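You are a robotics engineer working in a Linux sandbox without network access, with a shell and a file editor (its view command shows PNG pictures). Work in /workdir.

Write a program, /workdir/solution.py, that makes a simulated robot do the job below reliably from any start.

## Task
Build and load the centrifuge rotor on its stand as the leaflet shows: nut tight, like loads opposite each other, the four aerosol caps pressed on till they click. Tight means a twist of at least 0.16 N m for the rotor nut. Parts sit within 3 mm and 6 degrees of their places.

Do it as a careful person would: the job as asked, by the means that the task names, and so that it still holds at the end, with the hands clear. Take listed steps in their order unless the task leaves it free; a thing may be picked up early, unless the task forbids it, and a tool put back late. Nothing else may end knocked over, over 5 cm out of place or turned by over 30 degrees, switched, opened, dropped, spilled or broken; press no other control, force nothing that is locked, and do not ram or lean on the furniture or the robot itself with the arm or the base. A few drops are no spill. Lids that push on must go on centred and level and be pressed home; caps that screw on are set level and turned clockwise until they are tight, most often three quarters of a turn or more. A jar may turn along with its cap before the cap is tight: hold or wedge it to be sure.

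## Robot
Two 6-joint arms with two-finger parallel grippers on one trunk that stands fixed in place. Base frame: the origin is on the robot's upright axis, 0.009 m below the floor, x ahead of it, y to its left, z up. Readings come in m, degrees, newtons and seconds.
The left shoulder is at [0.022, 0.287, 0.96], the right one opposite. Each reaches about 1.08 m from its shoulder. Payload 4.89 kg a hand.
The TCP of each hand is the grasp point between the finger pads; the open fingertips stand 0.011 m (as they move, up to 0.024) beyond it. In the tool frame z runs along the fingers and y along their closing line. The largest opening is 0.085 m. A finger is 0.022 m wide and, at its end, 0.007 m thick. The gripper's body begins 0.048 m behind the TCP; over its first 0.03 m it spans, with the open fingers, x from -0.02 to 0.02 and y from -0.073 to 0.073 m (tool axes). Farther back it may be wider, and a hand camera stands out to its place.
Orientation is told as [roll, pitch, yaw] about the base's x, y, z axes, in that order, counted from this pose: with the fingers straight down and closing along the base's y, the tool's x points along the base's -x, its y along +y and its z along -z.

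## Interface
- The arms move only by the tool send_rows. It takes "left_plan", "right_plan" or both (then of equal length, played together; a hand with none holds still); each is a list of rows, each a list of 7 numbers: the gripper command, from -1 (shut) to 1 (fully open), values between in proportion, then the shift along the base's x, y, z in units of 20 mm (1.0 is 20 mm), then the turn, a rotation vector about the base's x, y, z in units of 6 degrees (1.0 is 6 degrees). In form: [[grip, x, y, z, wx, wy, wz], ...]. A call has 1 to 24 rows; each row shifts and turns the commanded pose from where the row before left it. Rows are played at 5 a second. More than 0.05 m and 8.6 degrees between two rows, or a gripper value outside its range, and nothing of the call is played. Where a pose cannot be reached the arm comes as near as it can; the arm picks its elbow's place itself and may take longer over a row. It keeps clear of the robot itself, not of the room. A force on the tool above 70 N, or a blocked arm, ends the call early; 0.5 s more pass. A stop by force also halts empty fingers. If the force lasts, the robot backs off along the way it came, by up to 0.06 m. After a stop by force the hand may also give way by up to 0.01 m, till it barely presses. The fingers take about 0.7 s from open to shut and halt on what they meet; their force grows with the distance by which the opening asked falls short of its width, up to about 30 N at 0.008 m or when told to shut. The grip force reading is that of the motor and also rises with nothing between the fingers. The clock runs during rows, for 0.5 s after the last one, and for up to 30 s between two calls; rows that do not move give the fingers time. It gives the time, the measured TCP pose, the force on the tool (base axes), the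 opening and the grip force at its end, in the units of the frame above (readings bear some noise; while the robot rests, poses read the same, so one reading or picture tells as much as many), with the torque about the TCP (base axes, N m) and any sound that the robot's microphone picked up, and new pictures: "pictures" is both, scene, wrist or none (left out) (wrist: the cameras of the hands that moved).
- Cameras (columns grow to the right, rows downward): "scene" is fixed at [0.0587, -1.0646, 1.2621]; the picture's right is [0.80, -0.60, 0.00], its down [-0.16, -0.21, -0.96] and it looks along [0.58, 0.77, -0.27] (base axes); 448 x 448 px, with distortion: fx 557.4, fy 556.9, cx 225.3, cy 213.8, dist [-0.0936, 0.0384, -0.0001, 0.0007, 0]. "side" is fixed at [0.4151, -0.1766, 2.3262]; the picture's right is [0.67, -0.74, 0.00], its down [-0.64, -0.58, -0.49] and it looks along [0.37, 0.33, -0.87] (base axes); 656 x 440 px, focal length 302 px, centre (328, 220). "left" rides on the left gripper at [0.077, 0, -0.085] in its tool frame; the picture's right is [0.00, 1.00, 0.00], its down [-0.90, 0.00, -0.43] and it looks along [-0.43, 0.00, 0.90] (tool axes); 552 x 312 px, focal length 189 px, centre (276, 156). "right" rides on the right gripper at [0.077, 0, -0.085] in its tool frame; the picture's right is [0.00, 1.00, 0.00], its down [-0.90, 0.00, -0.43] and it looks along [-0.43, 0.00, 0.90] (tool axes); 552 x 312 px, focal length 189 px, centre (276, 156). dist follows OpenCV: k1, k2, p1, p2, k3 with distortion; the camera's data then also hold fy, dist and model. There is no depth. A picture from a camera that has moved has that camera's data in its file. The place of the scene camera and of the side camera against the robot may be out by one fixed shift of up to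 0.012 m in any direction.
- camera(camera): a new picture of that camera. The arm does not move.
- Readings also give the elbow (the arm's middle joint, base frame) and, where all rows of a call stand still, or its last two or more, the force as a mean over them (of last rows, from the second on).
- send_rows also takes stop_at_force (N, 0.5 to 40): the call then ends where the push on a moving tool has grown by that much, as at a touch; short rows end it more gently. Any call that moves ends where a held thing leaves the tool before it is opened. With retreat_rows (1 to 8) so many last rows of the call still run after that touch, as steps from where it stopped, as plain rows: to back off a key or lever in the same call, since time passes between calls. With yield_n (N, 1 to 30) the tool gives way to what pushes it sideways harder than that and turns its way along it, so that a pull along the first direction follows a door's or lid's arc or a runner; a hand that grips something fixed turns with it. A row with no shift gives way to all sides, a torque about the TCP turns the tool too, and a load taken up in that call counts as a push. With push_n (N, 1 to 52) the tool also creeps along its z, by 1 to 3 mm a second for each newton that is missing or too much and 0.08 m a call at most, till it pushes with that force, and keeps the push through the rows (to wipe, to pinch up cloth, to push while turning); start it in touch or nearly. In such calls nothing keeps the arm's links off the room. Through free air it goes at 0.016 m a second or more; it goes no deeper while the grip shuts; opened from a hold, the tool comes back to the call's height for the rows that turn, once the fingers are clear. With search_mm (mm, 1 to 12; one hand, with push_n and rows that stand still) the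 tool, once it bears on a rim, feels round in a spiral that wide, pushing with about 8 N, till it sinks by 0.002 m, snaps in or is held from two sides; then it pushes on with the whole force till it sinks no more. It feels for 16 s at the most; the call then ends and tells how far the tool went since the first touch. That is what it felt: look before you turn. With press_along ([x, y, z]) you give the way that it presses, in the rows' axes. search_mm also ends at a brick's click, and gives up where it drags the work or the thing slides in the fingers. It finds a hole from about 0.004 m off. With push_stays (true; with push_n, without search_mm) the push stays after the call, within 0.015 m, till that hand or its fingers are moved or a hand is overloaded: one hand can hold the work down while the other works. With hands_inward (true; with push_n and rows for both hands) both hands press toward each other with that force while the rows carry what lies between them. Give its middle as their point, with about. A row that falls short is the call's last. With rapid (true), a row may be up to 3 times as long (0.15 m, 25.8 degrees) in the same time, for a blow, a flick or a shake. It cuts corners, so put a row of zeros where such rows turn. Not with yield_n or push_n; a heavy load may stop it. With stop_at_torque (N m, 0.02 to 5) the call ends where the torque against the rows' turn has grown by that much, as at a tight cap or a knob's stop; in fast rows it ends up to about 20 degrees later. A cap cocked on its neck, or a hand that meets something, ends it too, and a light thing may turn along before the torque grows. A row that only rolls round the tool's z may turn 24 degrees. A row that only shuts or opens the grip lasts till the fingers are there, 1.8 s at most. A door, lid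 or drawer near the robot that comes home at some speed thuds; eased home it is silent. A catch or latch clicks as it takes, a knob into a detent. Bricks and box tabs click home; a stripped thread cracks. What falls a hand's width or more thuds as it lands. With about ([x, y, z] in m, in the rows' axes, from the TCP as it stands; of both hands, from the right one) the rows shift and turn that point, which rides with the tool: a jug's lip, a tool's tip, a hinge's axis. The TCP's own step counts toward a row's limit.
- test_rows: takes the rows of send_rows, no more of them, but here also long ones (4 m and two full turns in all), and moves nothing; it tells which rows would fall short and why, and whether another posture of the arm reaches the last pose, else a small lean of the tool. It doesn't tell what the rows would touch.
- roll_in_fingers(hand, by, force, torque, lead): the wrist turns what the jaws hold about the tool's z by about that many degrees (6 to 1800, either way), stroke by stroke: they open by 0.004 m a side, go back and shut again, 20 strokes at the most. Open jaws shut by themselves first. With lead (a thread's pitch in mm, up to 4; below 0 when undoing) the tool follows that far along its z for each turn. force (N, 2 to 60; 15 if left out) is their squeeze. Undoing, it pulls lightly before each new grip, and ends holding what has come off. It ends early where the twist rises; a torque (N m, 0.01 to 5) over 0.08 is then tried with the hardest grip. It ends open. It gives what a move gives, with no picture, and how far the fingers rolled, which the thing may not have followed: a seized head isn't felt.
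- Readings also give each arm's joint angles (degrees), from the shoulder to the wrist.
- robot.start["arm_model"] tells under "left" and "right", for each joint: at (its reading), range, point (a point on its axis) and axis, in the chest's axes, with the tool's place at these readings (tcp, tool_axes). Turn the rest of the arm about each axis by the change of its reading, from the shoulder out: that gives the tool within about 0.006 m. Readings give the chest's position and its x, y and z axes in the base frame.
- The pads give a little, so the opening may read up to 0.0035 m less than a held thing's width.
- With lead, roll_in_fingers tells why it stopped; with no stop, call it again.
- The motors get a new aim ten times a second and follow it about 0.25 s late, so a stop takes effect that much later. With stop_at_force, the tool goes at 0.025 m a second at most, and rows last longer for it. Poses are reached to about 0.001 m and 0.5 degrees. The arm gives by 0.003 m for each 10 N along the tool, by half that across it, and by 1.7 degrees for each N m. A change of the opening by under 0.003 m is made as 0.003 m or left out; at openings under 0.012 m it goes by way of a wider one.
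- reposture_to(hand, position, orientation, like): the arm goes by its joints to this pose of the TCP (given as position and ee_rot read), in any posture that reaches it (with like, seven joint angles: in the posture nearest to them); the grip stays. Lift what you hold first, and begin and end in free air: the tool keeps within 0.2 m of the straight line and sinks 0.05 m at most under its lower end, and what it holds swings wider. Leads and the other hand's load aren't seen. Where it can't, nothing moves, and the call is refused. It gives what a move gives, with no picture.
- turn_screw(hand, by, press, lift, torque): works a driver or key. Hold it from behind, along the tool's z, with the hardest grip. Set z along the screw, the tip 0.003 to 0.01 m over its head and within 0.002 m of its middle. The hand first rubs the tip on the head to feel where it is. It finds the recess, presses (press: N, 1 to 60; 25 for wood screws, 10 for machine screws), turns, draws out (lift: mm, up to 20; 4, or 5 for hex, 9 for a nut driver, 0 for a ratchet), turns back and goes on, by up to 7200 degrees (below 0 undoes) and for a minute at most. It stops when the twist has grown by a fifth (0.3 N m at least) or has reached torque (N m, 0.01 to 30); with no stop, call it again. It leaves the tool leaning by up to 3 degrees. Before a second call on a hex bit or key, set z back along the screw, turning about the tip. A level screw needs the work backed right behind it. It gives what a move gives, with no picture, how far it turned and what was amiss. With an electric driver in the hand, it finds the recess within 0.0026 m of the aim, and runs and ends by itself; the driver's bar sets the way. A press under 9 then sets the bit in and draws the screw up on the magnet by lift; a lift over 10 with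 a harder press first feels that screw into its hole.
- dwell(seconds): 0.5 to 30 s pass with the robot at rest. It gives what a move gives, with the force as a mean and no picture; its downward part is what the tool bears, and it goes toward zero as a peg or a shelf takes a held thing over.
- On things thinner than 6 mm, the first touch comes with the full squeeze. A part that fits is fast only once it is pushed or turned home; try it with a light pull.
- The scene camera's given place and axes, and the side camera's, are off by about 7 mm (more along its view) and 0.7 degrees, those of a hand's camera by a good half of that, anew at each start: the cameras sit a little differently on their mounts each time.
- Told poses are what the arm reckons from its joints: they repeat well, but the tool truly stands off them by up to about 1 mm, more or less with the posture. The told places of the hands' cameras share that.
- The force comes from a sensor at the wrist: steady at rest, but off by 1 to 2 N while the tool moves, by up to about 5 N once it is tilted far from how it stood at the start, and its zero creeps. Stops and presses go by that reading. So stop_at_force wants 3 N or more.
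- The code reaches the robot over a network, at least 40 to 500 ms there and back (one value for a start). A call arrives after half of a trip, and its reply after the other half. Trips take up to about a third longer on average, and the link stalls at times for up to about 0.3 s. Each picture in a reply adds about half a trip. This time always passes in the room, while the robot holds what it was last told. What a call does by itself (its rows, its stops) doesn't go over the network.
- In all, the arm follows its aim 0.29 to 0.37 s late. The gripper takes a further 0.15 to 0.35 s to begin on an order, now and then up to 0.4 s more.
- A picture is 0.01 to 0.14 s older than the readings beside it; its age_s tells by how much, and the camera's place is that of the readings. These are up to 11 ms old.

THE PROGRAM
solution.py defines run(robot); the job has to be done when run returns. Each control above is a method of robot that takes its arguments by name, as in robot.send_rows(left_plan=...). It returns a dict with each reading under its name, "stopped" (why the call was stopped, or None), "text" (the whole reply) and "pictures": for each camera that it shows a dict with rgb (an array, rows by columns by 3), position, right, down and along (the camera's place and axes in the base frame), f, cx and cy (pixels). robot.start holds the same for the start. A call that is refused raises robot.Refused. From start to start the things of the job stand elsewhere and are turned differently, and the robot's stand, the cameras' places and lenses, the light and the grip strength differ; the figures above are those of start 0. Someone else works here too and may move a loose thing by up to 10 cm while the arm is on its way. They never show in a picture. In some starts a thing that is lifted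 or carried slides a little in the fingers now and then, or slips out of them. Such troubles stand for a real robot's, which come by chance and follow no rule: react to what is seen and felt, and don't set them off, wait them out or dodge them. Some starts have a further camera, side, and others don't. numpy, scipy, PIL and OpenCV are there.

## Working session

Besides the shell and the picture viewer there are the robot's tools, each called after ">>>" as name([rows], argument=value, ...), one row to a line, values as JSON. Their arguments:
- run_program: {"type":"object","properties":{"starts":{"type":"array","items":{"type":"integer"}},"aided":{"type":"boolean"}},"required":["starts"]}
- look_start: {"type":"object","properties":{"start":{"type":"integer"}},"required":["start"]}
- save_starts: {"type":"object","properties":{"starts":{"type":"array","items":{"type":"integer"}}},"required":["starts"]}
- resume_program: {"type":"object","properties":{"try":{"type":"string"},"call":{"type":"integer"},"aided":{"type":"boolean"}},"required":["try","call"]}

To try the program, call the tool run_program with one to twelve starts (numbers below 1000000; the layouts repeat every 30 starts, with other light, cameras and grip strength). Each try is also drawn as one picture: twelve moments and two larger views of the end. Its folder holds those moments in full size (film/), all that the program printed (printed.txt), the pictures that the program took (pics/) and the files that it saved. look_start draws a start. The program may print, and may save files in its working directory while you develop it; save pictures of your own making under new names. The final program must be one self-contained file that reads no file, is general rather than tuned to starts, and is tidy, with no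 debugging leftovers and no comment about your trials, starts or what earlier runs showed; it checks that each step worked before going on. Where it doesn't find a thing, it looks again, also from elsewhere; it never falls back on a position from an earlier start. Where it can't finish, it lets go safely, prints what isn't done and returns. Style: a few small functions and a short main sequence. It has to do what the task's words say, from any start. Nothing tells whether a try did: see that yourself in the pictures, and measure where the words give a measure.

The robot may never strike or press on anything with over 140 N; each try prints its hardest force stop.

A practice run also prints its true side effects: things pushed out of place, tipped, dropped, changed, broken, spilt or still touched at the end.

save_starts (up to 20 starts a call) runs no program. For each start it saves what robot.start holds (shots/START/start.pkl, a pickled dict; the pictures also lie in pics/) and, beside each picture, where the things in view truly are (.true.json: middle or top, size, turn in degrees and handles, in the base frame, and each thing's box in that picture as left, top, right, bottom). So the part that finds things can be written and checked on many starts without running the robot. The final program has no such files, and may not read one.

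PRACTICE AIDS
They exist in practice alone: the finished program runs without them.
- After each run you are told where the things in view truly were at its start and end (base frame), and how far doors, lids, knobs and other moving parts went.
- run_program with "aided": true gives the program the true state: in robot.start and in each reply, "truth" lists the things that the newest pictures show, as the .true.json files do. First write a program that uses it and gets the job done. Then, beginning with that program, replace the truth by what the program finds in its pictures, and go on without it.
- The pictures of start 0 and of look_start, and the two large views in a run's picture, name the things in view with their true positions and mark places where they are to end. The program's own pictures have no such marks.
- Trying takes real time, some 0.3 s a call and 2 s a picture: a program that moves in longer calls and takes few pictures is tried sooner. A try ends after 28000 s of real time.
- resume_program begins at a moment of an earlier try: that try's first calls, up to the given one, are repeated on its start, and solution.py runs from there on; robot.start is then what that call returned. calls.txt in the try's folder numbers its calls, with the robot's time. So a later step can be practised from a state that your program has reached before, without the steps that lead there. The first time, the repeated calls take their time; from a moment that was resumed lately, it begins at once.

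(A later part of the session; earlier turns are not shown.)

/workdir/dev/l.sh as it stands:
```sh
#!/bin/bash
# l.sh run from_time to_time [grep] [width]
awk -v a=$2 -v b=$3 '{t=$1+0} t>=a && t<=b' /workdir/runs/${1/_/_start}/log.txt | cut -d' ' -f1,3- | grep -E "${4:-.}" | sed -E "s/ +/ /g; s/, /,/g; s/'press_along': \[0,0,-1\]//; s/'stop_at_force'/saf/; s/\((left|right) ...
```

```bash
cd /workdir/dev; cat pre.py harness.py ed.py rp.py m9.py; ./l.sh 018_64 480 530 . 220 | head -70
```

```text
import os
for _k in ("OMP_NUM_THREADS", "OPENBLAS_NUM_THREADS"): os.environ[_k] = "1"
import numpy as np, time, pickle, cv2
cv2.setNumThreads(1)
LOG = [None]
CLOCK = [0.0]
def note(*a):
    s = " ".join(np.array2string(x * (1000 if abs(x).max(initial=0) < 2 else 1), precision=1, suppress_small=True, max_line_width=200) if isinstance(x, np.ndarray) else (f"{x:.3g}" if isinstance(x, (float, np.floating)) else str(x)) for x in a)
    if LOG[0] is None: print(s)
    elif LOG[0]: LOG[0].write(f"{CLOCK[0]:.0f}s cpu{time.process_time():.0f} {s}\n"); LOG[0].flush()
SNAPS = [0]
CALLS = [0]
def snap(name, views, parts, *a):
    SNAPS[0] += 1
    note(f"[{SNAPS[0]}]", name, *a)
    if not LOG[0]: return
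    ims = []
    for v in views:
        im = cv2.resize(v.rgb, None, fx=2, fy=2, interpolation=cv2.INTER_CUBIC)
        for k, p in enumerate(parts):
            for o in outlines([v], [p], parts if name != "doubt" else (), most=1000):
                for q in (o.trace()[0] + .5) * 2 - .5: cv2.circle(im, (int(q[0] * 16), int(q[1] * 16)), 8, (0, 255, 0) if k == 0 else (255, 0, 255), -1, cv2.LINE_AA, 4)
        ims.append(im)
    cv2.imwrite(f"snap{SNAPS[0]:03d}.jpg", np.vstack(ims)[..., ::-1], [cv2.IMWRITE_JPEG_QUALITY, 88])
def kinds():
    return {k.name: k for k in (*STOCK, RACK)}
def checkpoint(bench, seats, name):
    note("== checkpoint call", CALLS[0], name)
    if not LOG[0]: return
    every = list(bench.things) + [s for s in seats if s not in bench.things]
    rows = [(p.kind.name, p.local, every.index(p.holder) if p.holder in every else p.holder and p.holder.name, {k: v for k, v in vars(p).items() if k not in ("kind", "shape", "holder", "local")}) for p in every]
    pickle.dump(dict(rows=rows, n=len(bench.things), seats=[every.index(s) for s in seats], area=bench.area, upset=bench.upset, last={k.name: v for k, v in bench.last_seen.items()}, name=name, time=CLOCK[0],
                     arms=[{k: v for k, v in vars(a).items() if k not in ("robot", "reply")} for a in bench.arms]), open(f"ck{CALLS[0]:04d}.pkl", "wb"))
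def load_state(bench, f):
    d = pickle.loads(f) if isinstance(f, bytes) else pickle.load(open(f, "rb")); every = [Part(kinds()[r[0]], r[1]) for r in d["rows"]]
    for p, r in zip(every, d["rows"]): p.holder = None if r[2] is None else bench.arms[r[2] == "right"] if isinstance(r[2], str) else every[r[2]]; vars(p).update(r[3])
    bench.things, bench.area = every[:d["n"]], d["area"]; bench.stand = next(t for t in every if t.kind is STAND)
    for a, v in zip(bench.arms, d["arms"]): vars(a).update(v)
    bench.upset, bench.ckname = d.get("upset", []), d.get("name")
    bench.last_seen = {kinds()[k]: v for k, v in d.get("last", {}).items()}
    return [every[i] for i in d["seats"]]
CK = None
def restore(bench):
    st = bench.arms[0].robot.start
    if st["time"] < 1: return None
    note("restoring", pickle.loads(CK)["time"], st["time"], *[a.told[:3, 3] - v["told"][:3, 3] for a, v in zip(bench.arms, pickle.loads(CK)["arms"])])
    CALLS[0] = CKCALL
    return load_state(bench, CK)




class Logged:
    SKIP = ("left joints allow", "right joints allow", "time", "left_", "right_", "chest", "stopped")
    def __init__(s, robot): s._r = robot; s.start = robot.start; s.Refused = robot.Refused; s.seen = set()
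    def __getattr__(s, name):
        def call(**kw):
            CALLS[0] += 1
            r = getattr(s._r, name)(**kw); CLOCK[0] = r.get("time", CLOCK[0])
            rec = dict(r); rec["pictures"] = {k: {a: b for a, b in p.items() if a != "rgb"} for k, p in r.get("pictures", {}).items()}
            with open("replies.pkl", "ab") as f: pickle.dump((name, kw, rec), f)
            if name != "camera":
                h = "left" if "left_plan" in kw or kw.get("hand") == "left" else "right"
                rows = kw.get(h + "_plan", []); opts = {k: v for k, v in kw.items() if not k.endswith("_plan")}
                extra = [l for l in r["text"].split("\n") if l.strip() and not l.startswith(s.SKIP) and (l not in s.seen or "so far" not in l)]
                s.seen.update(extra)
                note(f"  #{CALLS[0]} {h[0]}{len(rows)}", opts or "", np.array(r[h + "_position"]), r[h + "_ee_rot"], "F", r[h + "_force"], "M", r[h + "_moment"], "o", r[h + "_opening"], r[h + "_grasp_force"], "STOP " + r["stopped"].split(";")[0][11:].replace("the force on the tool changed by as much as was asked", "touch") if r["stopped"] else "", *extra)
            if os.path.exists("/workdir/dev/ABORT"): raise SystemExit("aborted")
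            return r
        return call


SEATS = []
_survey, _list_seats, _fetch, _install, _level, _recover = survey, list_seats, fetch_early, install, level_buckets, recover
def survey(bench):
    SEATS[:] = restore(bench) or []
    if not SEATS: _survey(bench)
def list_seats(bench):
    SEATS[:] = SEATS or _list_seats(bench)
    return SEATS
def again(bench):
    if getattr(bench, "ckname", "") == "recover":
        bench.ckname = ""; raise Trouble("resumed")
def fetch_early(bench, seats):
    if seats[0] not in bench.things: again(bench); checkpoint(bench, seats, "fetch"); _fetch(bench, seats)
def install(bench, seat):
    if seat in bench.things and (seat.fast or seat.kind not in (NUT, CAP)): return
    again(bench); checkpoint(bench, SEATS, seat.kind.name); _install(bench, seat)
def level_buckets(bench):
    again(bench); checkpoint(bench, SEATS, "level"); _level(bench)
def recover(bench):
    if SEATS: checkpoint(bench, SEATS, "recover")
    _recover(bench)
_run = run
def run(robot):
    import traceback
    LOG[0] = open("log.txt", "w"); CLOCK[0] = robot.start["time"]
    try: _run(Logged(robot))
    except BaseException:
        note(traceback.format_exc()); print(traceback.format_exc()[-300:])
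    import resource
    note("END maxrss", resource.getrusage(resource.RUSAGE_SELF).ru_maxrss // 1024)
import re
def sub(f,a,b):
    import glob
    f=glob.glob(f'/workdir/dev/src/{f}*')[0] if not '/' in f else f
    s=open(f).read(); assert s.count(a)==1,(f,s.count(a),a); open(f,'w').write(s.replace(a,b,1))
def put(name,code):
    """replace a top-level def/class (with decorators) wherever it is"""
    import glob
    for f in glob.glob('/workdir/dev/src/*.py'):
        s=open(f).read()
        m=re.search(r'^(@.*\n)*(def|class) %s\b.*\n(?:(?:[ ].*)?\n)*'%name,s,re.M)
        if m:
            code=code.strip('\n')
            open(f,'w').write(s[:m.start()]+(code+'\n\n\n' if code else '')+s[m.end():]); return
    raise KeyError(name)
from t_find import *
import os
def rundir(run): return min(glob.glob(f'/workdir/runs/{run.replace("_","_start")}*'),key=len)
def replies(run):
    out=[None]; d=rundir(run); f=open(d+'/replies.pkl','rb')
    pics=iter([p for p in sorted(glob.glob(d+'/pics/*.png'),key=lambda p:int(os.path.basename(p).split('_')[0])) if not os.path.basename(p).startswith('000')])
    while True:
        try: r=pickle.load(f)
        except EOFError: return out
        for p in r[2]['pictures'].values(): p['file']=next(pics,None)
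        out.append(r)
class RB:
    def __init__(s,k): s.start=pickle.load(open(f'/workdir/shots/{k%30}/start.pkl','rb'))
def state(run,call):
    d=rundir(run); b=Bench(RB(int(run.split('_')[1]))); f=([f for f in sorted(glob.glob(d+'/ck*.pkl')) if int(f[-8:-4])<=call] or sorted(glob.glob(d+'/ck*.pkl'))[:1])[-1]
    return b,load_state(b,f)
def view_at(R,b,call):
    name,kw,r=R[call]; a=b.arms[kw['camera']=='right']
    a.read(next(x[2] for x in R[call:0:-1] if a.name+'_plan' in x[1]))
    p=dict(r['pictures'][a.name]); p['rgb']=cv2.imread(p['file'])[...,::-1].copy(); return View(a,p)
from m8 import *
for run,t in [a.split(':') for a in sys.argv[1:]]:
    b,seats,R,cs=after(run,int(t)); held=[t for t in b.things if t.holder in b.arms]
    if held: b.forget(held[0])
    views=[view_at(R,b,c) for c in cs[:3]]
    t0=time.time(); check_bench(b,views); take_stock(b,views,True); print(run,round(time.time()-t0),[k.name for k in b.missing()])
480s #212 l2 [839. -63.3 923.5] [0.1,-47.1,-90.8] F [-1.0,-1.4,-0.2] o 0.0422 32.7 
480s hold 0.496 [0.5 0.2 0.1] [-0.1,4.3,0.1] 0.623 [-2.7 0. 1.5] [0.0,16.2,0.0] SLID
480s [41] held
480s [42] target cross [-0.1 0.3 0. ] [0.0,0.0,-2.2] 0.505
483s #214 l16 {saf: 4} [838.9 -56.6 899. ] [0.8,-63.5,-93.9] F [-0.1,-2.4,2.0] o 0.0422 32.7 STOP row 8 : touch
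483s lowered [ 0.4 -0. 55.1] [0.1,-0.2,-0.1]
500s #215 l3 {push 5.8,,'search_mm': 4} [837.7 -60.9 890.9] [0.8,-63.9,-94.0] F [0.4,-4.4,4.3] o 0.0422 32.1 the left tool went since the first touch: [-0.0013,-0.0041,-0.0079]
500s eased [-0.8 -4.9 47. ] [-0.3,-0.2,-0.2]
502s #216 l5 [784.5 -52.5 917.5] [0.1,-63.3,-93.3] F [-0.7,-2.1,0.0] o 0.0422 32.3 
503s #218 l2 [839.4 -56. 919.4] [0.4,-63.7,-93.2] F [-0.8,-1.9,0.2] o 0.0422 32.5 
503s hold 0.364 [0. 0.1 0.1] [0.0,-1.5,-0.1] 0.559 [-3.6 -0.2 3.9] [0.1,16.7,-0.1] SLID
503s [43] held
503s [44] target cross [ 0. -0.7 0. ] [0.0,0.0,-1.1] 0.568
507s #220 l16 {saf: 4} [841.9 -50.1 893.1] [0.9,-80.2,-95.1] F [-0.7,-2.5,1.8] o 0.0422 32.4 STOP row 8 : touch
507s lowered [ 0.5 0.4 55. ] [0.1,0.1,-0.0]
524s #221 l3 {push 6.2,,'search_mm': 4} [842.5 -54.3 888. ] [2.2,-80.2,-96.4] F [1.2,-3.5,5.5] o 0.0422 32.3 the left tool went since the first touch: [0.0006,-0.0041,-0.0048]
524s eased [ 1.4 -3.9 49.9] [0.1,-0.1,-0.0]
524s !! TROUBLE a pose is out of reach
524s == checkpoint call 221 recover
526s #222 l4 [842.1 -54.5 971.5] [0.9,-80.1,-95.2] F [-0.6,-2.3,-0.1] o 0.0422 32.4 
526s hold 0.443 [ 0.2 0.4 -0.1] [0.0,0.7,0.0] 0.658 [-1.1 0.4 3.7] [-0.1,16.7,0.2] SLID
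526s plan aside bucket 13.3 left (42,0,0) [842.6 -53.1 151.3] [648.5 -31.8 25.1] False
526s !! TROUBLE a pose is out of reach
526s == checkpoint call 223 recover
526s hold 0.862 [ 0.1 -0.1 0. ] [0.0,0.3,0.1] 0.782 [ 0.1 -0.1 0. ] [0.0,0.3,0.1] 
526s plan aside bucket 13.3 left (42,0,0) [842.8 -52.7 151.3] [648.5 -31.8 25.1] False
526s !! TROUBLE a pose is out of reach
526s == checkpoint call 224 recover
526s hold 0.86 [0.1 0.1 0. ] [-0.0,0.0,0.0] 0.781 [0.1 0. 0. ] [-0.0,0.0,0.1] 
526s plan aside bucket 13.3 left (42,0,0) [842.9 -52.6 151.2] [648.5 -31.8 25.1] False
526s !! TROUBLE a pose is out of reach
526s == checkpoint call 225 recover
526s hold 0.862 [ 0. -0. -0.] [-0.0,-0.0,0.0] 0.782 [ 0. -0. -0.] [-0.0,-0.0,0.0] 
526s plan aside bucket 13.3 left (42,0,0) [842.9 -52.6 151.2] [648.5 -31.8 25.1] False
526s !! TROUBLE a pose is out of reach
526s == checkpoint call 226 recover
526s hold 0.864 [-0. -0. -0.] [-0.0,0.0,0.0] 0.787 [ 0. -0. 0.] [0.0,-0.0,0.0] 
526s plan aside bucket 13.3 left (42,0,0) [842.9 -52.6 151.2] [648.5 -31.8 25.1] False
526s !! TROUBLE a pose is out of reach
526s == checkpoint call 227 recover
526s hold 0.861 [-0. -0.1 0. ] [0.0,-0.0,-0.0] 0.781 [-0. -0.1 0. ] [0.0,-0.0,-0.0] 
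526s plan aside bucket 13.3 left (42,0,0) [842.8 -52.7 151.2] [648.5 -31.8 25.1] False
526s !! TROUBLE a pose is out of reach
526s == checkpoint call 228 recover
526s hold 0.861 [ 0. 0.1 -0. ] [0.0,0.0,0.0] 0.781 [ 0. 0.1 -0. ] [0.0,0.0,0.0] 
526s plan aside bucket 13.3 left (42,0,0) [842.9 -52.6 151.2] [648.5 -31.8 25.1] False
526s !! TROUBLE a pose is out of reach
526s hold 0.857 [-0. -0.1 0. ] [0.0,0.0,-0.0] 0.777 [-0. -0.1 0. ] [0.0,0.0,-0.0] 
526s plan aside bucket 13.3 left (42,0,0) [842.8 -52.6 151.2] [648.5 -31.8 25.1] False
```

```bash
cd /workdir/dev; ./l.sh 018_64 455 481 . 200; cat sv.py; python3 -c "
import cv2,numpy as np
d='/workdir/runs/018_start64/'
ims=[cv2.imread(d+'snap%03d.jpg'%i)[:624] for i in (39,40,41,43)]
cv2.imwrite('/workdir/view/a.png',cv2.resize(np.vstack([np.hstack(ims[:2]),np.hstack(ims[2:])]),None,fx=.8,fy=.8,interpolation=cv2.INTER_AREA))"
```

```text
455s #204 l3 [784. -63.6 916.2] [0.5,-50.0,-90.9] F [-0.5,-1.9,0.1] o 0.0422 32.7 
457s #206 l2 [839.2 -64.1 916.4] [0.2,-49.9,-90.8] F [-0.8,-1.2,-0.5] o 0.0422 32.6 
457s hold 0.502 [-0.4 0.2 -0. ] [-0.1,-0.7,0.1] 0.638 [5. 0.2 4.5] [-0.1,-2.6,0.0] SLID
457s [39] held
457s [40] target cross [0.2 0.2 0. ] [0.0,0.0,-0.2] 0.611
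459s #208 l15 {saf: 4} [839.1 -63.6 903.1] [0.0,-47.4,-90.8] F [-0.2,-1.8,1.5] o 0.0422 32.3 STOP row 7 : touch
459s lowered [-0.3 0.2 54.9] [0.0,0.2,0.2]
477s #209 l3 {push 5.5,,'search_mm': 4} [842.2 -65.3 896.4] [0.5,-47.1,-92.4] F [0.0,-1.6,3.0] o 0.0422 32.6 the left tool went since the first touch: [0.0032,-0.0017,-0.0067]
477s eased [ 3.2 -1.1 48.2] [0.3,-0.2,-1.1]
478s #210 l5 [784.2 -63.3 923.1] [0.3,-47.6,-91.2] F [-0.5,-1.8,-0.1] o 0.0422 32.7 
480s #212 l2 [839. -63.3 923.5] [0.1,-47.1,-90.8] F [-1.0,-1.4,-0.2] o 0.0422 32.7 
480s hold 0.496 [0.5 0.2 0.1] [-0.1,4.3,0.1] 0.623 [-2.7 0. 1.5] [0.0,16.2,0.0] SLID
480s [41] held
480s [42] target cross [-0.1 0.3 0. ] [0.0,0.0,-2.2] 0.505
# redo recorded surveys and compare with the recorded result
from rp import *
sol.note=lambda *a:None
for run in sys.argv[1:]:
    R=replies(run); ref,_=state(run,0); b=Bench(RB(int(run.split('_')[1])))
    views=[view_at(R,b,c) for c in [c for c in range(1,60) if R[c][0]=='camera'][:14]]
    t0=time.time(); ok=first_stock(b,views)
    d=[(min(norm(p.middle-q.middle) for q in ref.things if q.kind is p.kind),p) for p in b.things]
    print(run,ok,round(time.time()-t0),[k.name for k in b.missing()],[(p.kind.name,(p.middle*1000).round().tolist()) for e,p in d if e>0.003],end='; ',flush=True)
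```

View /workdir/view/a.png

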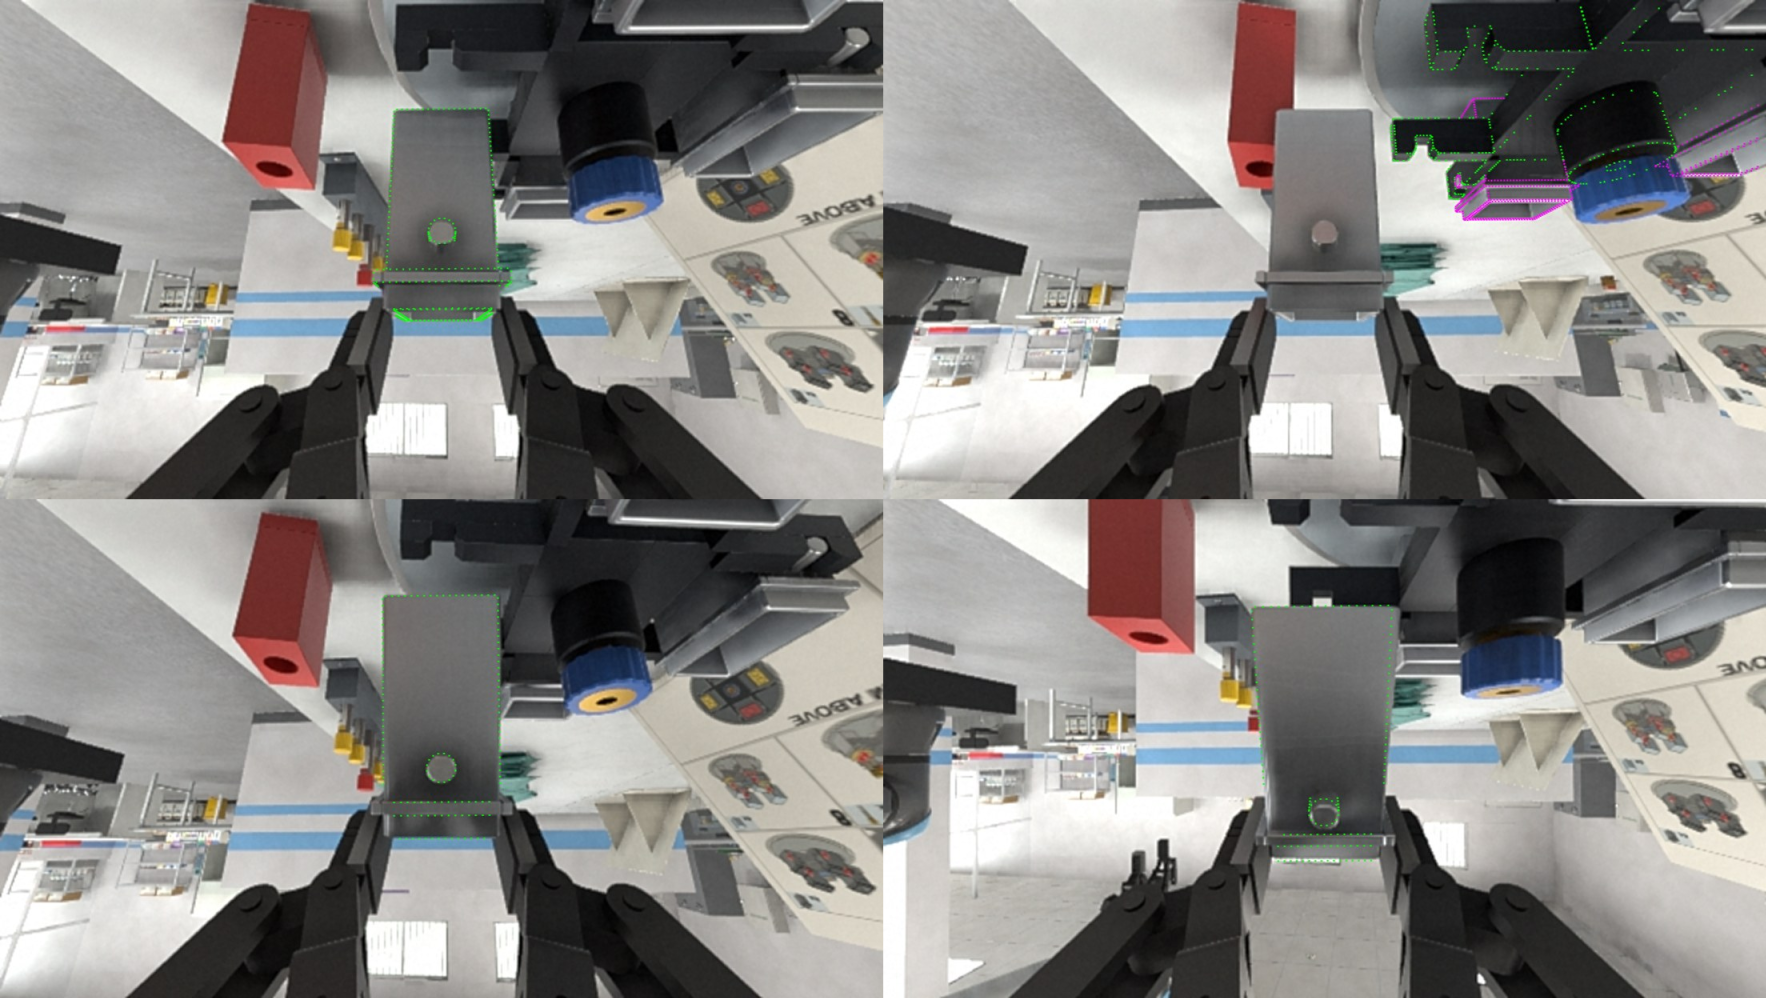

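```bash
cd /workdir/dev; for r in /workdir/runs/01[268]_*; do awk -v r=${r##*runs/} '/ plan /{k=$4" "$5" "$6" "$7" "$8" "$9" "$10} /SLID/{s=$0; sub(/cpu[0-9]+ /,"",s); p=1} p&&/ lowered /{sub(/cpu[0-9]+ /,""); print r, k, s, "->", $0; p=0}' $r/log.txt; done | sed -E 's/ +/ /g; s/, /,/g' | cut -c1-230
```

```text
012_start37 cap 5.17 left (58,-50,0) [741.8 879s hold 0.447 [-0.5 1. 0. ] [-0.1,-1.0,0.2] 0.614 [-6.8 -0.8 1.5] [0.2,-2.0,-0.1] SLID -> 886s lowered [ 0.2 -0.4 -1.3] [-0.0,-0.1,-0.1]
012_start37 cap 9.16 left (58,120,0) [755.9 928s hold 0.483 [-0.1 1.3 0. ] [-0.1,0.3,0.2] 0.588 [-1.4 1.2 -2.1] [0.1,-0.1,0.3] SLID -> 932s lowered [ 0.3 -0.7 2.7] [-0.0,-0.0,0.2]
012_start40 cross 3.39 right (35,10,0) [ 98s hold 0.54 [-0.1 -0.1 -0.3] [-0.1,0.3,-0.1] 0.572 [ 0.3 -0.2 -1.5] [0.1,-0.0,-0.1] SLID -> 104s lowered [-0.1 0.3 7. ] [-0.2,0.1,0.2]
012_start40 cap 5.15 right (58,-50,0) [680.8 827s hold 0.452 [-0.3 0.7 -0. ] [0.3,1.3,-0.3] 0.618 [ 0.7 0.2 -3. ] [0.1,0.6,-0.0] SLID -> 834s lowered [ 0.2 -0. 5.8] [-0.0,0.0,0.1]
012_start41 cap 9.63 left (58,120,0) [979.7 802s hold 0.621 [-0.2 -0.3 -0.2] [-0.1,-0.8,-0.2] 0.678 [ 0.3 0.2 -1.2] [0.0,-0.1,-0.0] SLID -> 806s lowered [ 0.2 -0. 0.7] [0.1,-0.0,0.0]
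012_start43 cap 4.04 right (58,20,0) [637.7 828s hold 0.543 [0.6 0.1 0.3] [-0.1,0.8,0.1] 0.712 [1.1 0.2 2.5] [-0.0,-0.9,0.1] SLID -> 835s lowered [ 0.3 -0. 0.3] [0.1,0.2,-0.2]
012_start44 cross 3.55 right (35,10,0) [ 111s hold 0.599 [-0.2 0.4 -0.5] [-0.0,0.1,-0.1] 0.606 [ 0.1 0.3 -1.4] [0.1,-0.1,-0.1] SLID -> 118s lowered [0.6 0.4 0.8] [-0.0,0.0,-0.1]
012_start44 bucket 5.03 left (42,40,0) [1073.9 490s hold 0.543 [0.7 0.3 0.3] [0.1,1.6,-0.1] 0.675 [1.7 0.4 1.7] [0.0,-1.0,-0.1] SLID -> 497s lowered [ 0.2 0.7 -0.9] [0.1,0.0,-0.2]
012_start44 bucket 3.66 left (58,10,0) [928.2 538s hold 0.519 [1.2 0.7 0.2] [-0.3,0.2,0.1] 0.661 [0.6 0.4 6.3] [0.1,-1.0,0.0] SLID -> 545s lowered [ 1.2 0.3 -0.9] [-0.1,-0.4,0.2]
012_start44 cap 6.04 right (58,-50,0) [685.1 1082s hold 0.553 [ 0.3 0.9 -0.2] [-0.0,0.8,0.0] 0.73 [ 2.2 -0.1 -3.8] [0.1,0.9,-0.0] SLID -> 1089s lowered [0.1 0. 6.7] [0.1,0.0,-0.2]
012_start44 cap 5.29 left (58,60,0) [757.6 1188s hold 0.621 [ 0.1 -0. -0.2] [-0.1,1.6,0.4] 0.676 [ 0.1 0. -1.1] [-0.1,0.5,0.3] SLID -> 1195s lowered [0.1 0.7 0. ] [0.1,-0.0,0.0]
012_start45 yellow adapter 4.02 left (29,20,0) 509s hold 0.6 [0.4 0.5 0.1] [0.1,1.3,0.1] 0.855 [2. 0.5 2.7] [0.0,-0.4,-0.1] SLID -> 515s lowered [ 0.3 -0.6 -0.7] [-0.1,-0.1,-0.2]
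012_start45 yellow tube 3.49 right (16,10,0) 656s hold 0.612 [-0.2 0.4 0. ] [-0.1,-0.3,0.0] 0.63 [-1.4 0.1 1. ] [-0.0,-2.0,0.0] SLID -> 659s lowered [ 0.1 -0.2 51.1] [-0.1,-0.2,-0.1]
012_start45 cap 5.24 left (58,40,0) [623.7 767s hold 0.476 [-0.1 -0.3 0.1] [0.2,-0.1,-0.1] 0.686 [ 3. -0.3 3.7] [0.5,-2.5,-0.4] SLID -> 773s lowered [0.4 0.3 5. ] [0.0,-0.2,0.2]
012_start49 aside yellow adapter 4.08 left (29,0,443s hold 0.704 [-0.9 -0.4 -0.1] [-0.0,0.1,-0.0] 0.847 [-2.9 -0.1 2.3] [0.0,0.2,-0.0] SLID -> 448s lowered [0. 0.2 0.6] [0.0,0.1,0.1]
012_start59 aside bucket 3.85 left (58,0,0) 90s hold 0.626 [-0.3 -0. 0. ] [0.1,-0.5,-0.1] 0.721 [-1.9 -0.1 1.9] [0.0,-0.7,-0.0] SLID -> 93s lowered [ 0.8 -0.1 -0. ] [0.2,-0.1,-0.0]
012_start63 aside bucket 4.07 left (58,0,0) 407s hold 0.623 [-0.6 -1.4 -0. ] [0.1,0.2,-0.1] 0.768 [-4.2 0.2 3.5] [0.2,-2.0,-0.2] SLID -> 411s lowered [1. 0.3 1. ] [-0.0,-0.5,0.1]
012_start63 aside yellow adapter 3.78 left (50,0,487s hold 0.33 [ 0.1 -0.7 0. ] [-0.1,-0.0,0.1] 0.365 [ 1.6 -1. -0.2] [-0.0,-6.1,0.0] SLID -> 490s lowered [-0.2 -0.7 2.6] [-0.2,0.1,-0.1]
016_start47 cross 3.4 right (35,10,0) [ 131s hold 0.508 [0.9 0.2 0.3] [0.2,-0.4,0.6] 0.664 [0.4 0. 2.9] [0.1,2.1,0.7] SLID -> 137s lowered [0.4 0.1 3.6] [-0.2,0.1,-0.2]
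016_start47 bucket 3.77 left (42,10,0) [883.9 452s hold 0.581 [-0.2 0.2 0. ] [-0.1,-0.4,0.2] 0.666 [0.2 0.4 4.3] [-0.1,0.2,-0.0] SLID -> 458s lowered [ 0.2 -0. -1.1] [0.2,-0.0,0.0]
016_start47 bucket 3.81 left (42,10,0) [954.3 475s hold 0.512 [0.6 0.2 0.1] [0.0,-1.4,0.0] 0.607 [ 1. -0.2 6.5] [0.1,3.0,-0.1] SLID -> 481s lowered [ 0.6 0.1 -0.9] [0.0,-0.1,0.1]
016_start47 yellow adapter 6.84 left (29,-40,0) 554s hold 0.511 [-1.2 -0.7 0.1] [-0.0,-0.5,0.1] 0.727 [-3.9 -0.4 3.9] [0.1,0.2,-0.1] SLID -> 560s lowered [ 0.3 0.2 -1. ] [0.1,-0.2,0.0]
016_start47 cap 3.28 left (58,0,0) [800.3 1009s hold 0.574 [ 0.8 -0.2 0.2] [-0.3,0.2,0.1] 0.644 [ 0.9 -0.1 2.3] [0.1,-0.7,0.1] SLID -> 1016s lowered [ 0.6 -0. 0.2] [-0.0,-0.2,0.2]
016_start48 cap 5.33 left (58,30,0) [714.5 905s hold 0.279 [-0.1 -0.3 0.1] [0.0,0.4,0.0] 0.589 [-13.3 -0.4 9. ] [0.3,-16.0,-0.2] SLID -> 913s lowered [ 0.3 -0.3 -0.7] [-0.1,-0.1,0.0]
016_start50 bucket 4.08 right (58,20,0) [779.3 355s hold 0.558 [0.4 0.1 0.2] [0.0,-0.0,-0.1] 0.752 [ 0.1 -0.4 3.3] [-0.0,-0.3,0.0] SLID -> 362s lowered [ 0.6 -0.1 -0.8] [0.2,-0.1,-0.1]
016_start50 yellow tube 3.67 right (16,10,0) 731s hold 0.722 [-0.5 -0.4 -0.1] [-0.3,-0.1,0.1] 0.737 [-1.9 -0.4 1.1] [-0.4,-1.6,0.1] SLID -> 737s lowered [ 0.1 -0.1 -0.4] [-0.0,0.1,-0.2]
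016_start50 yellow tube 3.34 right (16,10,0) 758s hold 0.723 [-0.4 -0.5 -0. ] [-0.1,-0.2,0.0] 0.726 [-2.1 -0.5 1.8] [-0.2,-1.3,0.0] SLID -> 762s lowered [ 0.3 -0.1 50.6] [-0.0,0.0,0.2]
016_start50 red tube 3.23 right (19,0,0) 820s hold 0.637 [-0.8 -0.2 -0.1] [0.1,-1.4,-0.0] 0.678 [-4. -0.5 1.1] [-0.2,0.5,0.0] SLID -> 828s lowered [-0.4 0.3 -1.2] [-0.1,0.1,0.0]
016_start51 cross 4.05 right (35,20,0) [ 112s hold 0.55 [ 0.3 0.1 -0.2] [-0.1,0.8,-0.1] 0.599 [ 0.6 0.1 -1.8] [0.0,-0.0,-0.0] SLID -> 117s lowered [ 0.3 0.1 14. ] [0.1,0.1,-0.0]
016_start51 cap 6.27 left (58,-50,0) [716.2 817s hold 0.576 [-0.4 0.5 -0.2] [0.2,1.0,-0.2] 0.827 [ 1.5 -0.5 -3.4] [-0.1,0.9,-0.2] SLID -> 824s lowered [1.1 0.4 6.3] [0.0,-0.1,-0.1]
016_start52 red adapter 10.7 left (45,-100,0) 688s hold 0.702 [ 0.3 0. -0.1] [-0.0,0.4,0.2] 0.85 [ 0.3 0.2 -1.6] [-0.1,-1.0,0.0] SLID -> 693s lowered [ 0.7 -0.3 1.7] [-0.0,0.2,0.1]
016_start52 cap 5.29 right (58,-50,0) [719.9 1017s hold 0.465 [-0.8 0.1 -0. ] [0.0,-0.2,-0.0] 0.592 [-0.7 -0.5 -2.3] [0.0,-2.7,-0.0] SLID -> 1022s lowered [ 0.2 -0.1 23.1] [0.1,-0.3,-0.0]
016_start52 cap 5.29 right (58,-50,0) [719.9 1026s hold 0.496 [ 0.1 0.2 -0. ] [-0.0,-1.0,0.0] 0.515 [-1.4 0.6 -0. ] [-0.1,0.2,0.1] SLID -> 1033s lowered [ 0.3 -0.6 8. ] [-0.3,-0.2,-0.1]
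016_start52 cap 5.97 left (58,-50,0) [1061.8 1139s hold 0.702 [0.1 0. 0.2] [0.1,0.2,-0.1] 0.714 [ 0.2 -0. 1. ] [0.0,3.3,0.0] SLID -> 1146s lowered [-0.1 -0.2 6.5] [-0.1,0.2,-0.0]
016_start53 red adapter 3.59 left (45,10,0) 644s hold 0.768 [-0.1 -0.5 -0. ] [0.1,0.5,-0.1] 0.778 [ 0.4 -0.5 -0.9] [0.1,0.3,0.0] SLID -> 648s lowered [-0.2 0.4 60.6] [0.2,-0.0,-0.1]
016_start53 cap 6.52 left (58,-50,0) [733.3 903s hold 0.584 [ 0. -0.7 -0.3] [-0.0,-1.7,0.0] 0.722 [ 1.2 -0.6 -2.6] [-0.1,-0.4,0.1] SLID -> 910s lowered [ 0.1 -0.2 6. ] [-0.1,0.1,-0.2]
016_start54 cap 8.8 right (58,-60,0) [733.9 790s hold 0.646 [-0.4 0.6 -0.2] [0.1,-1.1,0.0] 0.68 [ 0.4 0.3 -1.6] [0.2,0.3,0.0] SLID -> 794s lowered [ 0.1 1.2 -0.2] [0.3,-0.0,0.2]
016_start54 cap 9.25 left (58,70,0) [773.6 857s hold 0.58 [ 0.4 -0.3 0.1] [0.1,0.2,-0.3] 0.805 [-4. -0.2 -1.6] [0.0,0.2,-0.4] SLID -> 860s lowered [ 0.7 -0. 0.2] [0.1,-0.2,-0.2]
016_start54 cap 5.25 right (58,-50,0) [712.3 889s hold 0.504 [ 0.3 -0. 0.3] [0.3,0.8,-0.2] 0.693 [-1.3 0. -1.3] [-0.0,0.5,0.1] SLID -> 895s lowered [ 0.1 -0.1 0.2] [-0.1,-0.3,-0.1]
016_start55 cap 3.87 left (58,20,0) [713.4 832s hold 0.409 [ 0. -0.1 -0. ] [-0.1,-0.9,0.1] 0.688 [ 1.4 -0.1 4.3] [-0.1,-0.7,-0.0] SLID -> 838s lowered [0.4 0.2 0.5] [0.1,-0.3,0.2]
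016_start55 cap 5.21 left (58,-50,0) [832.6 872s hold 0.446 [-0.7 -0.2 0.2] [-0.2,-0.9,0.1] 0.452 [-4.3 -0.2 3.4] [-0.1,5.4,0.0] SLID -> 878s lowered [ 0.4 -1.2 6.2] [-0.4,0.0,-0.0]
016_start57 yellow adapter 3.52 left (45,0,0) 416s hold 0.688 [ 0.3 -0.1 -0.2] [0.1,0.5,-0.1] 0.788 [ 1.7 -0.4 -2. ] [0.2,-0.0,-0.1] SLID -> 422s lowered [-0.4 -0. -0.3] [0.2,0.0,-0.2]
016_start57 cap 6.13 left (58,-50,0) [740.1 710s hold 0.514 [ 0.5 -0.5 -0.2] [0.1,0.7,-0.1] 0.693 [ 0.3 -0.6 -2.1] [0.0,2.5,-0.0] SLID -> 716s lowered [0.5 0.1 6.8] [-0.1,-0.2,0.1]
016_start58 yellow adapter 3.84 left (45,10,0) 453s hold 0.699 [ 0.2 0.3 -0.2] [0.1,1.4,-0.1] 0.71 [ 1.1 0.5 -1.4] [0.3,0.9,-0.1] SLID -> 459s lowered [-0.2 0.2 -0.8] [0.3,0.2,0.0]
016_start58 cap 5.13 right (58,-50,0) [655.9 832s hold 0.496 [-0.6 -0.5 -0.3] [-0.2,-0.3,0.1] 0.556 [ 0.7 0.2 -2.9] [-0.1,-0.1,0.1] SLID -> 838s lowered [ 0.5 -1.3 5.8] [-0.2,-0.2,0.0]
016_start66 bucket 4.07 left (42,20,0) [938.6 486s hold 0.603 [ 0.4 0.1 -0.1] [-0.1,3.4,0.1] 0.741 [-1.2 0.3 -0.4] [0.3,8.1,0.0] SLID -> 492s lowered [-0.1 -0.4 -1.5] [-0.2,0.2,0.2]
016_start66 yellow tube 4.25 right (16,30,0) 825s hold 0.64 [ 0.4 -0.2 0.1] [0.4,-0.6,-0.2] 0.67 [-0.8 -0.3 1.8] [0.7,-0.4,-0.4] SLID -> 828s lowered [ 0.1 -0.7 50.8] [-0.2,-0.1,-0.1]
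018_start60 yellow adapter 4.85 right (45,30,0) 506s hold 0.686 [-0.5 -0.1 -0.4] [-0.0,2.0,0.1] 0.84 [ 1.5 -0.2 -2.7] [0.1,0.4,0.0] SLID -> 511s lowered [ 0.8 -0.5 22.4] [-0.1,-0.1,0.2]
018_start61 yellow adapter 4.35 left (29,30,0) 473s hold 0.863 [ 0.5 -0.1 -0.3] [0.1,0.7,-0.2] 0.871 [ 2. -0.1 -2.1] [-0.1,-0.2,-0.5] SLID -> 479s lowered [ 0.9 0.2 -0.5] [0.1,-0.2,0.1]
018_start61 cap 5.22 left (58,-50,0) [788.9 776s hold 0.506 [0.3 0.3 0.5] [0.2,-1.5,-0.2] 0.715 [-1.1 0.4 -1.2] [-0.0,0.5,-0.1] SLID -> 783s lowered [ 0.2 -0.3 1.3] [-0.1,-0.1,0.0]
018_start61 cap 5.18 right (58,-50,0) [743.4 818s hold 0.325 [ 0.1 -0.6 -0.1] [0.4,0.1,-0.4] 0.582 [-1.4 -0.3 -1.7] [-0.1,-0.6,0.1] SLID -> 824s lowered [ 0.1 -0.2 6.7] [-0.1,0.0,-0.2]
018_start64 bucket 7.56 left (42,0,0) [849.3 350s hold 0.579 [-0.4 -0.5 -0. ] [-0.3,-0.6,0.1] 0.701 [-0.6 0. 5. ] [-0.0,0.2,-0.1] SLID -> 353s lowered [-0.2 -0.2 -0.2] [0.0,0.1,0.2]
018_start64 bucket 6.18 left (42,50,0) [1067.2 457s hold 0.502 [-0.4 0.2 -0. ] [-0.1,-0.7,0.1] 0.638 [5. 0.2 4.5] [-0.1,-2.6,0.0] SLID -> 459s lowered [-0.3 0.2 54.9] [0.0,0.2,0.2]
018_start64 bucket 6.18 left (42,50,0) [1067.2 480s hold 0.496 [0.5 0.2 0.1] [-0.1,4.3,0.1] 0.623 [-2.7 0. 1.5] [0.0,16.2,0.0] SLID -> 483s lowered [ 0.4 -0. 55.1] [0.1,-0.2,-0.1]
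018_start64 bucket 6.18 left (42,50,0) [1067.2 503s hold 0.364 [0. 0.1 0.1] [0.0,-1.5,-0.1] 0.559 [-3.6 -0.2 3.9] [0.1,16.7,-0.1] SLID -> 507s lowered [ 0.5 0.4 55. ] [0.1,0.1,-0.0]
018_start65 cross 3.43 right (35,10,0) [ 114s hold 0.337 [ 0.9 0.8 -0. ] [0.1,0.1,-0.0] 0.601 [1.7 0.6 3.8] [-0.1,0.0,0.1] SLID -> 120s lowered [ 0.3 -0.2 0.3] [-0.0,-0.0,0.2]
018_start65 cap 5.31 right (58,-50,0) [663.7 805s hold 0.555 [-0.3 0.2 -0.3] [0.1,-1.2,0.0] 0.689 [ 0.5 0.2 -2.1] [-0.0,-0.0,0.1] SLID -> 812s lowered [ 0.6 -0.1 6.1] [-0.3,-0.0,-0.2]
018_start70 bucket 5.21 left (58,40,0) [1089.9 469s hold 0.511 [0.6 0.4 0.1] [-0.1,1.3,0.1] 0.769 [2. 0.4 1.9] [0.1,-1.1,0.0] SLID -> 475s lowered [-0.5 0. -0.7] [-0.1,0.1,0.1]
018_start70 cap 5.19 right (58,-50,0) [681. 839s hold 0.586 [-0.3 -0.2 -0.2] [0.1,0.1,-0.0] 0.662 [ 0.9 0.3 -2.5] [0.1,1.0,-0.0] SLID -> 845s lowered [0.6 0.8 0.4] [0.2,-0.0,-0.0]
018_start71 bucket 3.62 left (42,10,0) [675.4 469s hold 0.51 [ 1. -0.2 0.1] [0.1,-1.4,-0.0] 0.709 [ 1. -0.4 6.9] [-0.2,0.0,-0.1] SLID -> 476s lowered [ 0.5 -0.2 -0.4] [0.2,0.0,0.1]
018_start71 cap 5.22 left (58,30,0) [602.3 918s hold 0.311 [ 0.2 -0.1 0.1] [0.0,-0.5,0.0] 0.406 [-16.3 -0.5 13.4] [-0.0,-15.2,0.1] SLID -> 925s lowered [-0. -0.4 0.8] [-0.2,-0.2,-0.1]
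018_start71 cap 5.42 right (58,-50,0) [728.8 993s hold 0.663 [-0.4 -0.5 -0.5] [-0.2,-0.1,0.2] 0.684 [ 1. -0.5 -2.2] [0.1,3.5,-0.0] SLID -> 1000s lowered [-0.2 0.6 7.3] [0.0,-0.1,0.0]
018_start71 aside cap 4.13 left (59,0,0) 1176s hold 0.165 [ 0. -0.5 -0. ] [-0.0,0.3,-0.0] 0.448 [-8.5 0.2 16.1] [-0.0,-16.3,-0.1] SLID -> 1180s lowered [ 0.5 -0.2 2.5] [0.1,-0.2,0.1]
018_start71 cap 3.2 left (58,0,0) [711.9 1238s hold 0.503 [0.7 0.6 0.2] [-0.2,-0.6,0.0] 0.694 [0.6 0.3 3.8] [0.0,1.3,0.3] SLID -> 1244s lowered [ 0.2 -0.6 0.2] [-0.1,-0.0,0.0]
018_start74 bucket 5.28 left (58,40,0) [672.8 400s hold 0.356 [ 0.8 -0.3 0. ] [0.0,-0.6,-0.0] 0.614 [-2.2 -0.5 -1.5] [-0.0,0.0,-0.0] SLID -> 406s lowered [ 0.3 -0.1 -0.6] [-0.1,-0.1,0.0]
018_start74 bucket 3.87 left (42,10,0) [921. 426s hold 0.687 [-0.7 -0.4 -0.2] [0.1,0.1,-0.1] 0.705 [-0.2 -0.6 -1.5] [0.0,0.1,-0.1] SLID -> 433s lowered [-0. 0.4 -0.4] [0.0,0.2,0.2]
018_start74 bucket 5.06 left (42,40,0) [1065.3 454s hold 0.534 [-1. -0.3 -0.2] [0.1,1.1,-0.0] 0.627 [-0.1 -0.3 -3.3] [-0.2,-0.2,-0.2] SLID -> 458s lowered [ 1.1 -0.5 57.4] [-0.2,-0.2,-0.2]
018_start74 yellow adapter 6.56 left (29,50,0) 564s hold 0.713 [-0.2 -0.6 -0.2] [-0.1,0.6,0.1] 0.756 [-0.3 -0.5 -3.6] [-0.1,0.1,0.1] SLID -> 568s lowered [ 0.1 -0.1 59.5] [0.2,-0.2,0.1]
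018_start74 red adapter 3.73 left (45,10,0) 644s hold 0.825 [-0.1 -0.3 -0.4] [0.0,0.5,0.0] 0.846 [ 0.8 -0.5 -1.7] [-0.1,0.0,0.1] SLID -> 648s lowered [ 0.4 -0.2 57.8] [-0.3,-0.1,0.2]
```

```bash
cd /workdir/dev; ./l.sh 018_71 1085 1172 'plan|hold|lowered|eased|swing|TROUBLE|pick|close|mouth' 170 | tail -32; echo; ./l.sh 018_74 930 1030 'plan|hold|lowered|eased|swing|TROUBLE|pick|close|mouth' 170 | tail -26
```

```text
1090s [137] pick cap [-0.4 -0.5 0. ] [-0. 0. 24.6] 0.886
1094s [138] close [-1.1 -1.7 0. ] [ 0. 0. 1182.6] 0.497
1102s hold 0.686 [ 0.1 -0.6 -0.1] [0.1,-0.8,0.1] 0.685 [ 0.6 -0.3 -1.1] [0.2,-0.3,0.2] 
1106s lowered [ 0.3 -0.3 0.4] [-0.1,-0.3,0.3]
1109s plan cap 4.97 left (58,50,0) [674.9 265. 21.1] [789.5 106.1 81.2] True
1114s [140] pick cap [-1.2 0.7 -0. ] [ 0. -0. -723.6] 0.745
1118s [141] close [-0.9 0.3 0. ] [ 0. 0. -988.2] 0.738
1130s hold 0.443 [-0.9 -0.2 -0.1] [0.1,0.6,-0.0] 0.419 [-4.8 0.2 -4.7] [0.1,-5.6,-0.1] 
1130s [143] swing [ 0.2 2.6 -0. ] [0.0,0.6,-0.5] now -1.31 0.743
1135s lowered [ 0.8 0.1 28. ] [-0.1,0.1,-0.1]
1139s hold 0.442 [-0.3 -0.3 -0. ] [0.0,0.1,-0.0] 0.404 [ 0.2 -0.2 -6. ] [-0.1,-2.9,0.0] 
1139s [145] swing [ 0.1 -0. 0. ] [-0.0,3.1,-0.6] now 1.75 0.729
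1144s lowered [ 1.2 0.3 34.2] [0.0,-0.4,0.0]
1148s hold 0.488 [ 0.3 -0.1 -0. ] [0.1,0.7,-0.1] 0.404 [ 2.8 0.5 -3.4] [0.1,-0.7,-0.1] 
1148s [147] swing [ 0.5 -0.2 -0. ] [0.0,0.1,-0.5] now 1.82 0.776
1153s lowered [ 1.4 -0.1 25.6] [-0.2,-0.3,0.0]
1156s hold 0.475 [-0.2 0.2 0. ] [-0.0,-0.5,0.0] 0.419 [ 2. 0.3 -2.2] [0.0,-0.3,-0.0] 
1156s [149] swing [0.1 0.1 0.1] [-0.0,4.6,-0.4] now 6.46 0.676
1161s lowered [ 1.3 0.1 34.2] [0.3,-0.2,-0.0]
1165s hold 0.416 [-0.1 0.2 -0. ] [0.0,-0.1,-0.0] 0.38 [-13.9 0.2 14.1] [0.1,-1.3,-0.2] 
1165s [151] swing [0.4 0. 0.1] [-0.0,-3.3,-0.3] now 3.21 0.763
1170s lowered [ 0.7 -0.4 29.8] [-0.2,-0.1,0.2]
1170s !! TROUBLE the cap doesn't go in
1172s hold 0.47 [-0.2 -0.5 -0.1] [0.0,0.6,0.0] 0.364 [-13.4 0.2 11.8] [0.0,-3.6,-0.1] 
1172s plan aside cap 4.13 left (59,0,0) [788.4 109.2 169.4] [710. 265. 0.] False

935s hold 0.528 [-0.3 -0.2 0.3] [0.0,-1.7,0.1] 0.453 [-0.4 -0.1 0.1] [0.0,-2.7,0.1] 
935s [125] swing [-1.1 -0.3 0. ] [-0.0,-6.2,0.2] now -6.61 0.243
942s lowered [ 0.5 -0.6 4.9] [-0.1,-0.1,-0.1]
959s eased [ 3.5 -0.8 3.5] [-0.3,-0.0,-2.4]
963s hold 0.681 [ 1.3 -0.5 -0.3] [0.0,2.6,0.1] 0.62 [ 1.7 -0.5 -1.4] [-0.0,0.9,0.0] 
963s [127] swing [0.5 0.1 0. ] [-0.0,2.3,-0.1] now -4.28 0.341
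969s lowered [0. 0.5 9.3] [0.1,-0.0,0.0]
973s eased [0.5 1.7 3. ] [0.2,0.5,-0.6]
977s hold 0.624 [-0.3 0.4 -0.2] [0.0,0.2,-0.0] 0.566 [ 0.1 0.3 -0.9] [-0.0,-0.7,0.0] 
977s [129] swing [-0.1 -0.1 0. ] [-0.0,0.1,-0.2] now -4.18 0.375
983s lowered [0.6 0.4 8.8] [-0.2,-0.2,0.2]
992s eased [-1.9 3. 2.8] [-1.2,-0.3,0.2]
996s hold 0.691 [-0.1 -0.1 0. ] [-0.1,-0.4,0.2] 0.611 [-0.1 -0.1 0.1] [-0.1,-0.3,0.2] 
996s [131] swing [-1.6 -0.2 0.1] [-0.0,-0.6,-0.1] now -4.79 0.333
1002s lowered [-0.2 -0.5 10.3] [-0.0,0.2,0.4]
1009s eased [0.8 1.9 3.2] [-0.6,-1.3,1.3]
1013s hold 0.647 [ 0.3 -0.4 -0.1] [-0.0,0.5,-0.1] 0.591 [ 0.5 -0.4 -0.4] [0.0,0.0,-0.1] 
1013s [133] swing [-0.3 0.1 0. ] [0.0,6.8,0.1] now 1.98 0.298
1019s lowered [ 0.1 -0.4 10.2] [-0.1,-0.1,0.0]
1029s eased [-1.6 1.8 3.3] [-1.3,0.2,0.7]
1029s !! TROUBLE the cap doesn't go in
```

```bash
cd /workdir/dev; python3 -c "
import cv2,numpy as np
a=cv2.imread('/workdir/runs/018_start71/snap142.jpg')[:624,200:904]
b=cv2.imread('/workdir/runs/018_start71/snap143.jpg')[:624,200:904]
c=cv2.imread('/workdir/runs/018_start74/snap125.jpg')
cv2.imwrite('/workdir/view/a.png',np.vstack([np.hstack([a,b])[:480],np.hstack([c[:480,200:904],c[624:624+480,200:904]])]))"; ./l.sh 018_74 895 943 . 170 | cut -c1-170
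```

```text
896s #379 r4 {push 11.5,} [974.4 -38. 880.2] [0.2,-31.4,2.0] F [-0.8,-1.4,10.4] o 0.0587 35.2 
898s #380 r4 {push 15.4,} [974.5 -37.9 880. ] [0.2,-31.6,2.0] F [-0.7,-1.0,14.2] o 0.0587 35.5 
899s #381 r4 {push 19.4,} [974.6 -37.8 879.7] [0.2,-31.9,2.0] F [0.1,-1.3,17.9] o 0.0587 35.4 
901s #382 r4 {push 23.4,} [974.5 -38.1 879.1] [0.1,-32.1,2.0] F [0.1,-1.1,21.9] o 0.0587 35.3 
903s #383 r4 {push 27.3,} [974.2 -38.4 878.6] [0.1,-31.9,2.0] F [0.2,-1.1,26.2] o 0.0587 35.5 heard: snap
905s #384 r4 {push 1.5,} [974.7 -38.3 879.1] [0.1,-31.4,2.0] F [-0.7,-1.6,2.9] o 0.0587 35.3 
906s #385 r1 [973.8 -38.5 878. ] [0.1,-31.4,2.0] F [-1.3,-0.9,0.2] o 0.0695 0.1 
908s #386 r3 [981.9 -38.4 927.8] [0.1,-31.3,2.0] F [-0.9,-1.0,0.1] o 0.0695 0 
908s [120] swing [-0.9 0.2 -0.1] [-0.0,-0.7,-0.0] now -1.62 0.605
908s [121] seated cap 0.655
908s == checkpoint call 387 cap
908s plan cap 5.55 left (58,60,0) [757.9 321. 21.1] [902.8 29.3 81.1] True
914s #388 r24 [ 479.6 -519.2 1066.5] [-0.1,0.2,0.0] F [0.2,0.0,0.6] o 0.0695 0 
919s #389 l17 [834.5 333.3 804.6] [0.0,29.8,9.6] F [-0.1,-0.2,1.3] o 0.0692 0.1 
919s [122] pick cap [-1.6 0.8 0. ] [ -0. 0. -113.8] 0.823
921s #391 l1 [816.1 331.6 799.4] [-0.1,29.8,9.6] F [0.4,-0.3,0.7] o 0.0692 0.2 
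923s #392 l1 {saf: 4} [815.9 331.6 764.6] [-0.1,29.8,9.6] F [0.1,-0.2,1.4] o 0.0692 0 
923s [123] close [-1.6 0.6 0. ] [ -0. 0. 121.6] 0.696
926s #394 l1 [816. 331.6 764.8] [-0.1,29.8,9.6] F [0.1,-0.1,1.6] o 0.0587 35.4 
932s #395 l24 [956.5 51.4 957.9] [-10.5,-55.6,-74.9] F [-2.8,2.2,2.9] o 0.0587 35.8 
933s #396 l2 [958. 37.9 957.7] [0.9,-59.8,-87.8] F [-2.6,2.0,2.9] o 0.0587 35.4 
935s #398 l2 [902.8 36.3 955.8] [0.5,-59.8,-87.5] F [-2.3,1.9,2.7] o 0.0587 35.6 
935s hold 0.528 [-0.3 -0.2 0.3] [0.0,-1.7,0.1] 0.453 [-0.4 -0.1 0.1] [0.0,-2.7,0.1] 
935s [124] held
935s [125] swing [-1.1 -0.3 0. ] [-0.0,-6.2,0.2] now -6.61 0.243
942s #400 l16 {saf: 4} [902.9 26.8 882.7] [0.6,-52.0,-87.7] F [-1.9,1.5,5.3] o 0.0587 35.1 STOP row 16 : touch
942s lowered [ 0.5 -0.6 4.9] [-0.1,-0.1,-0.1]
```

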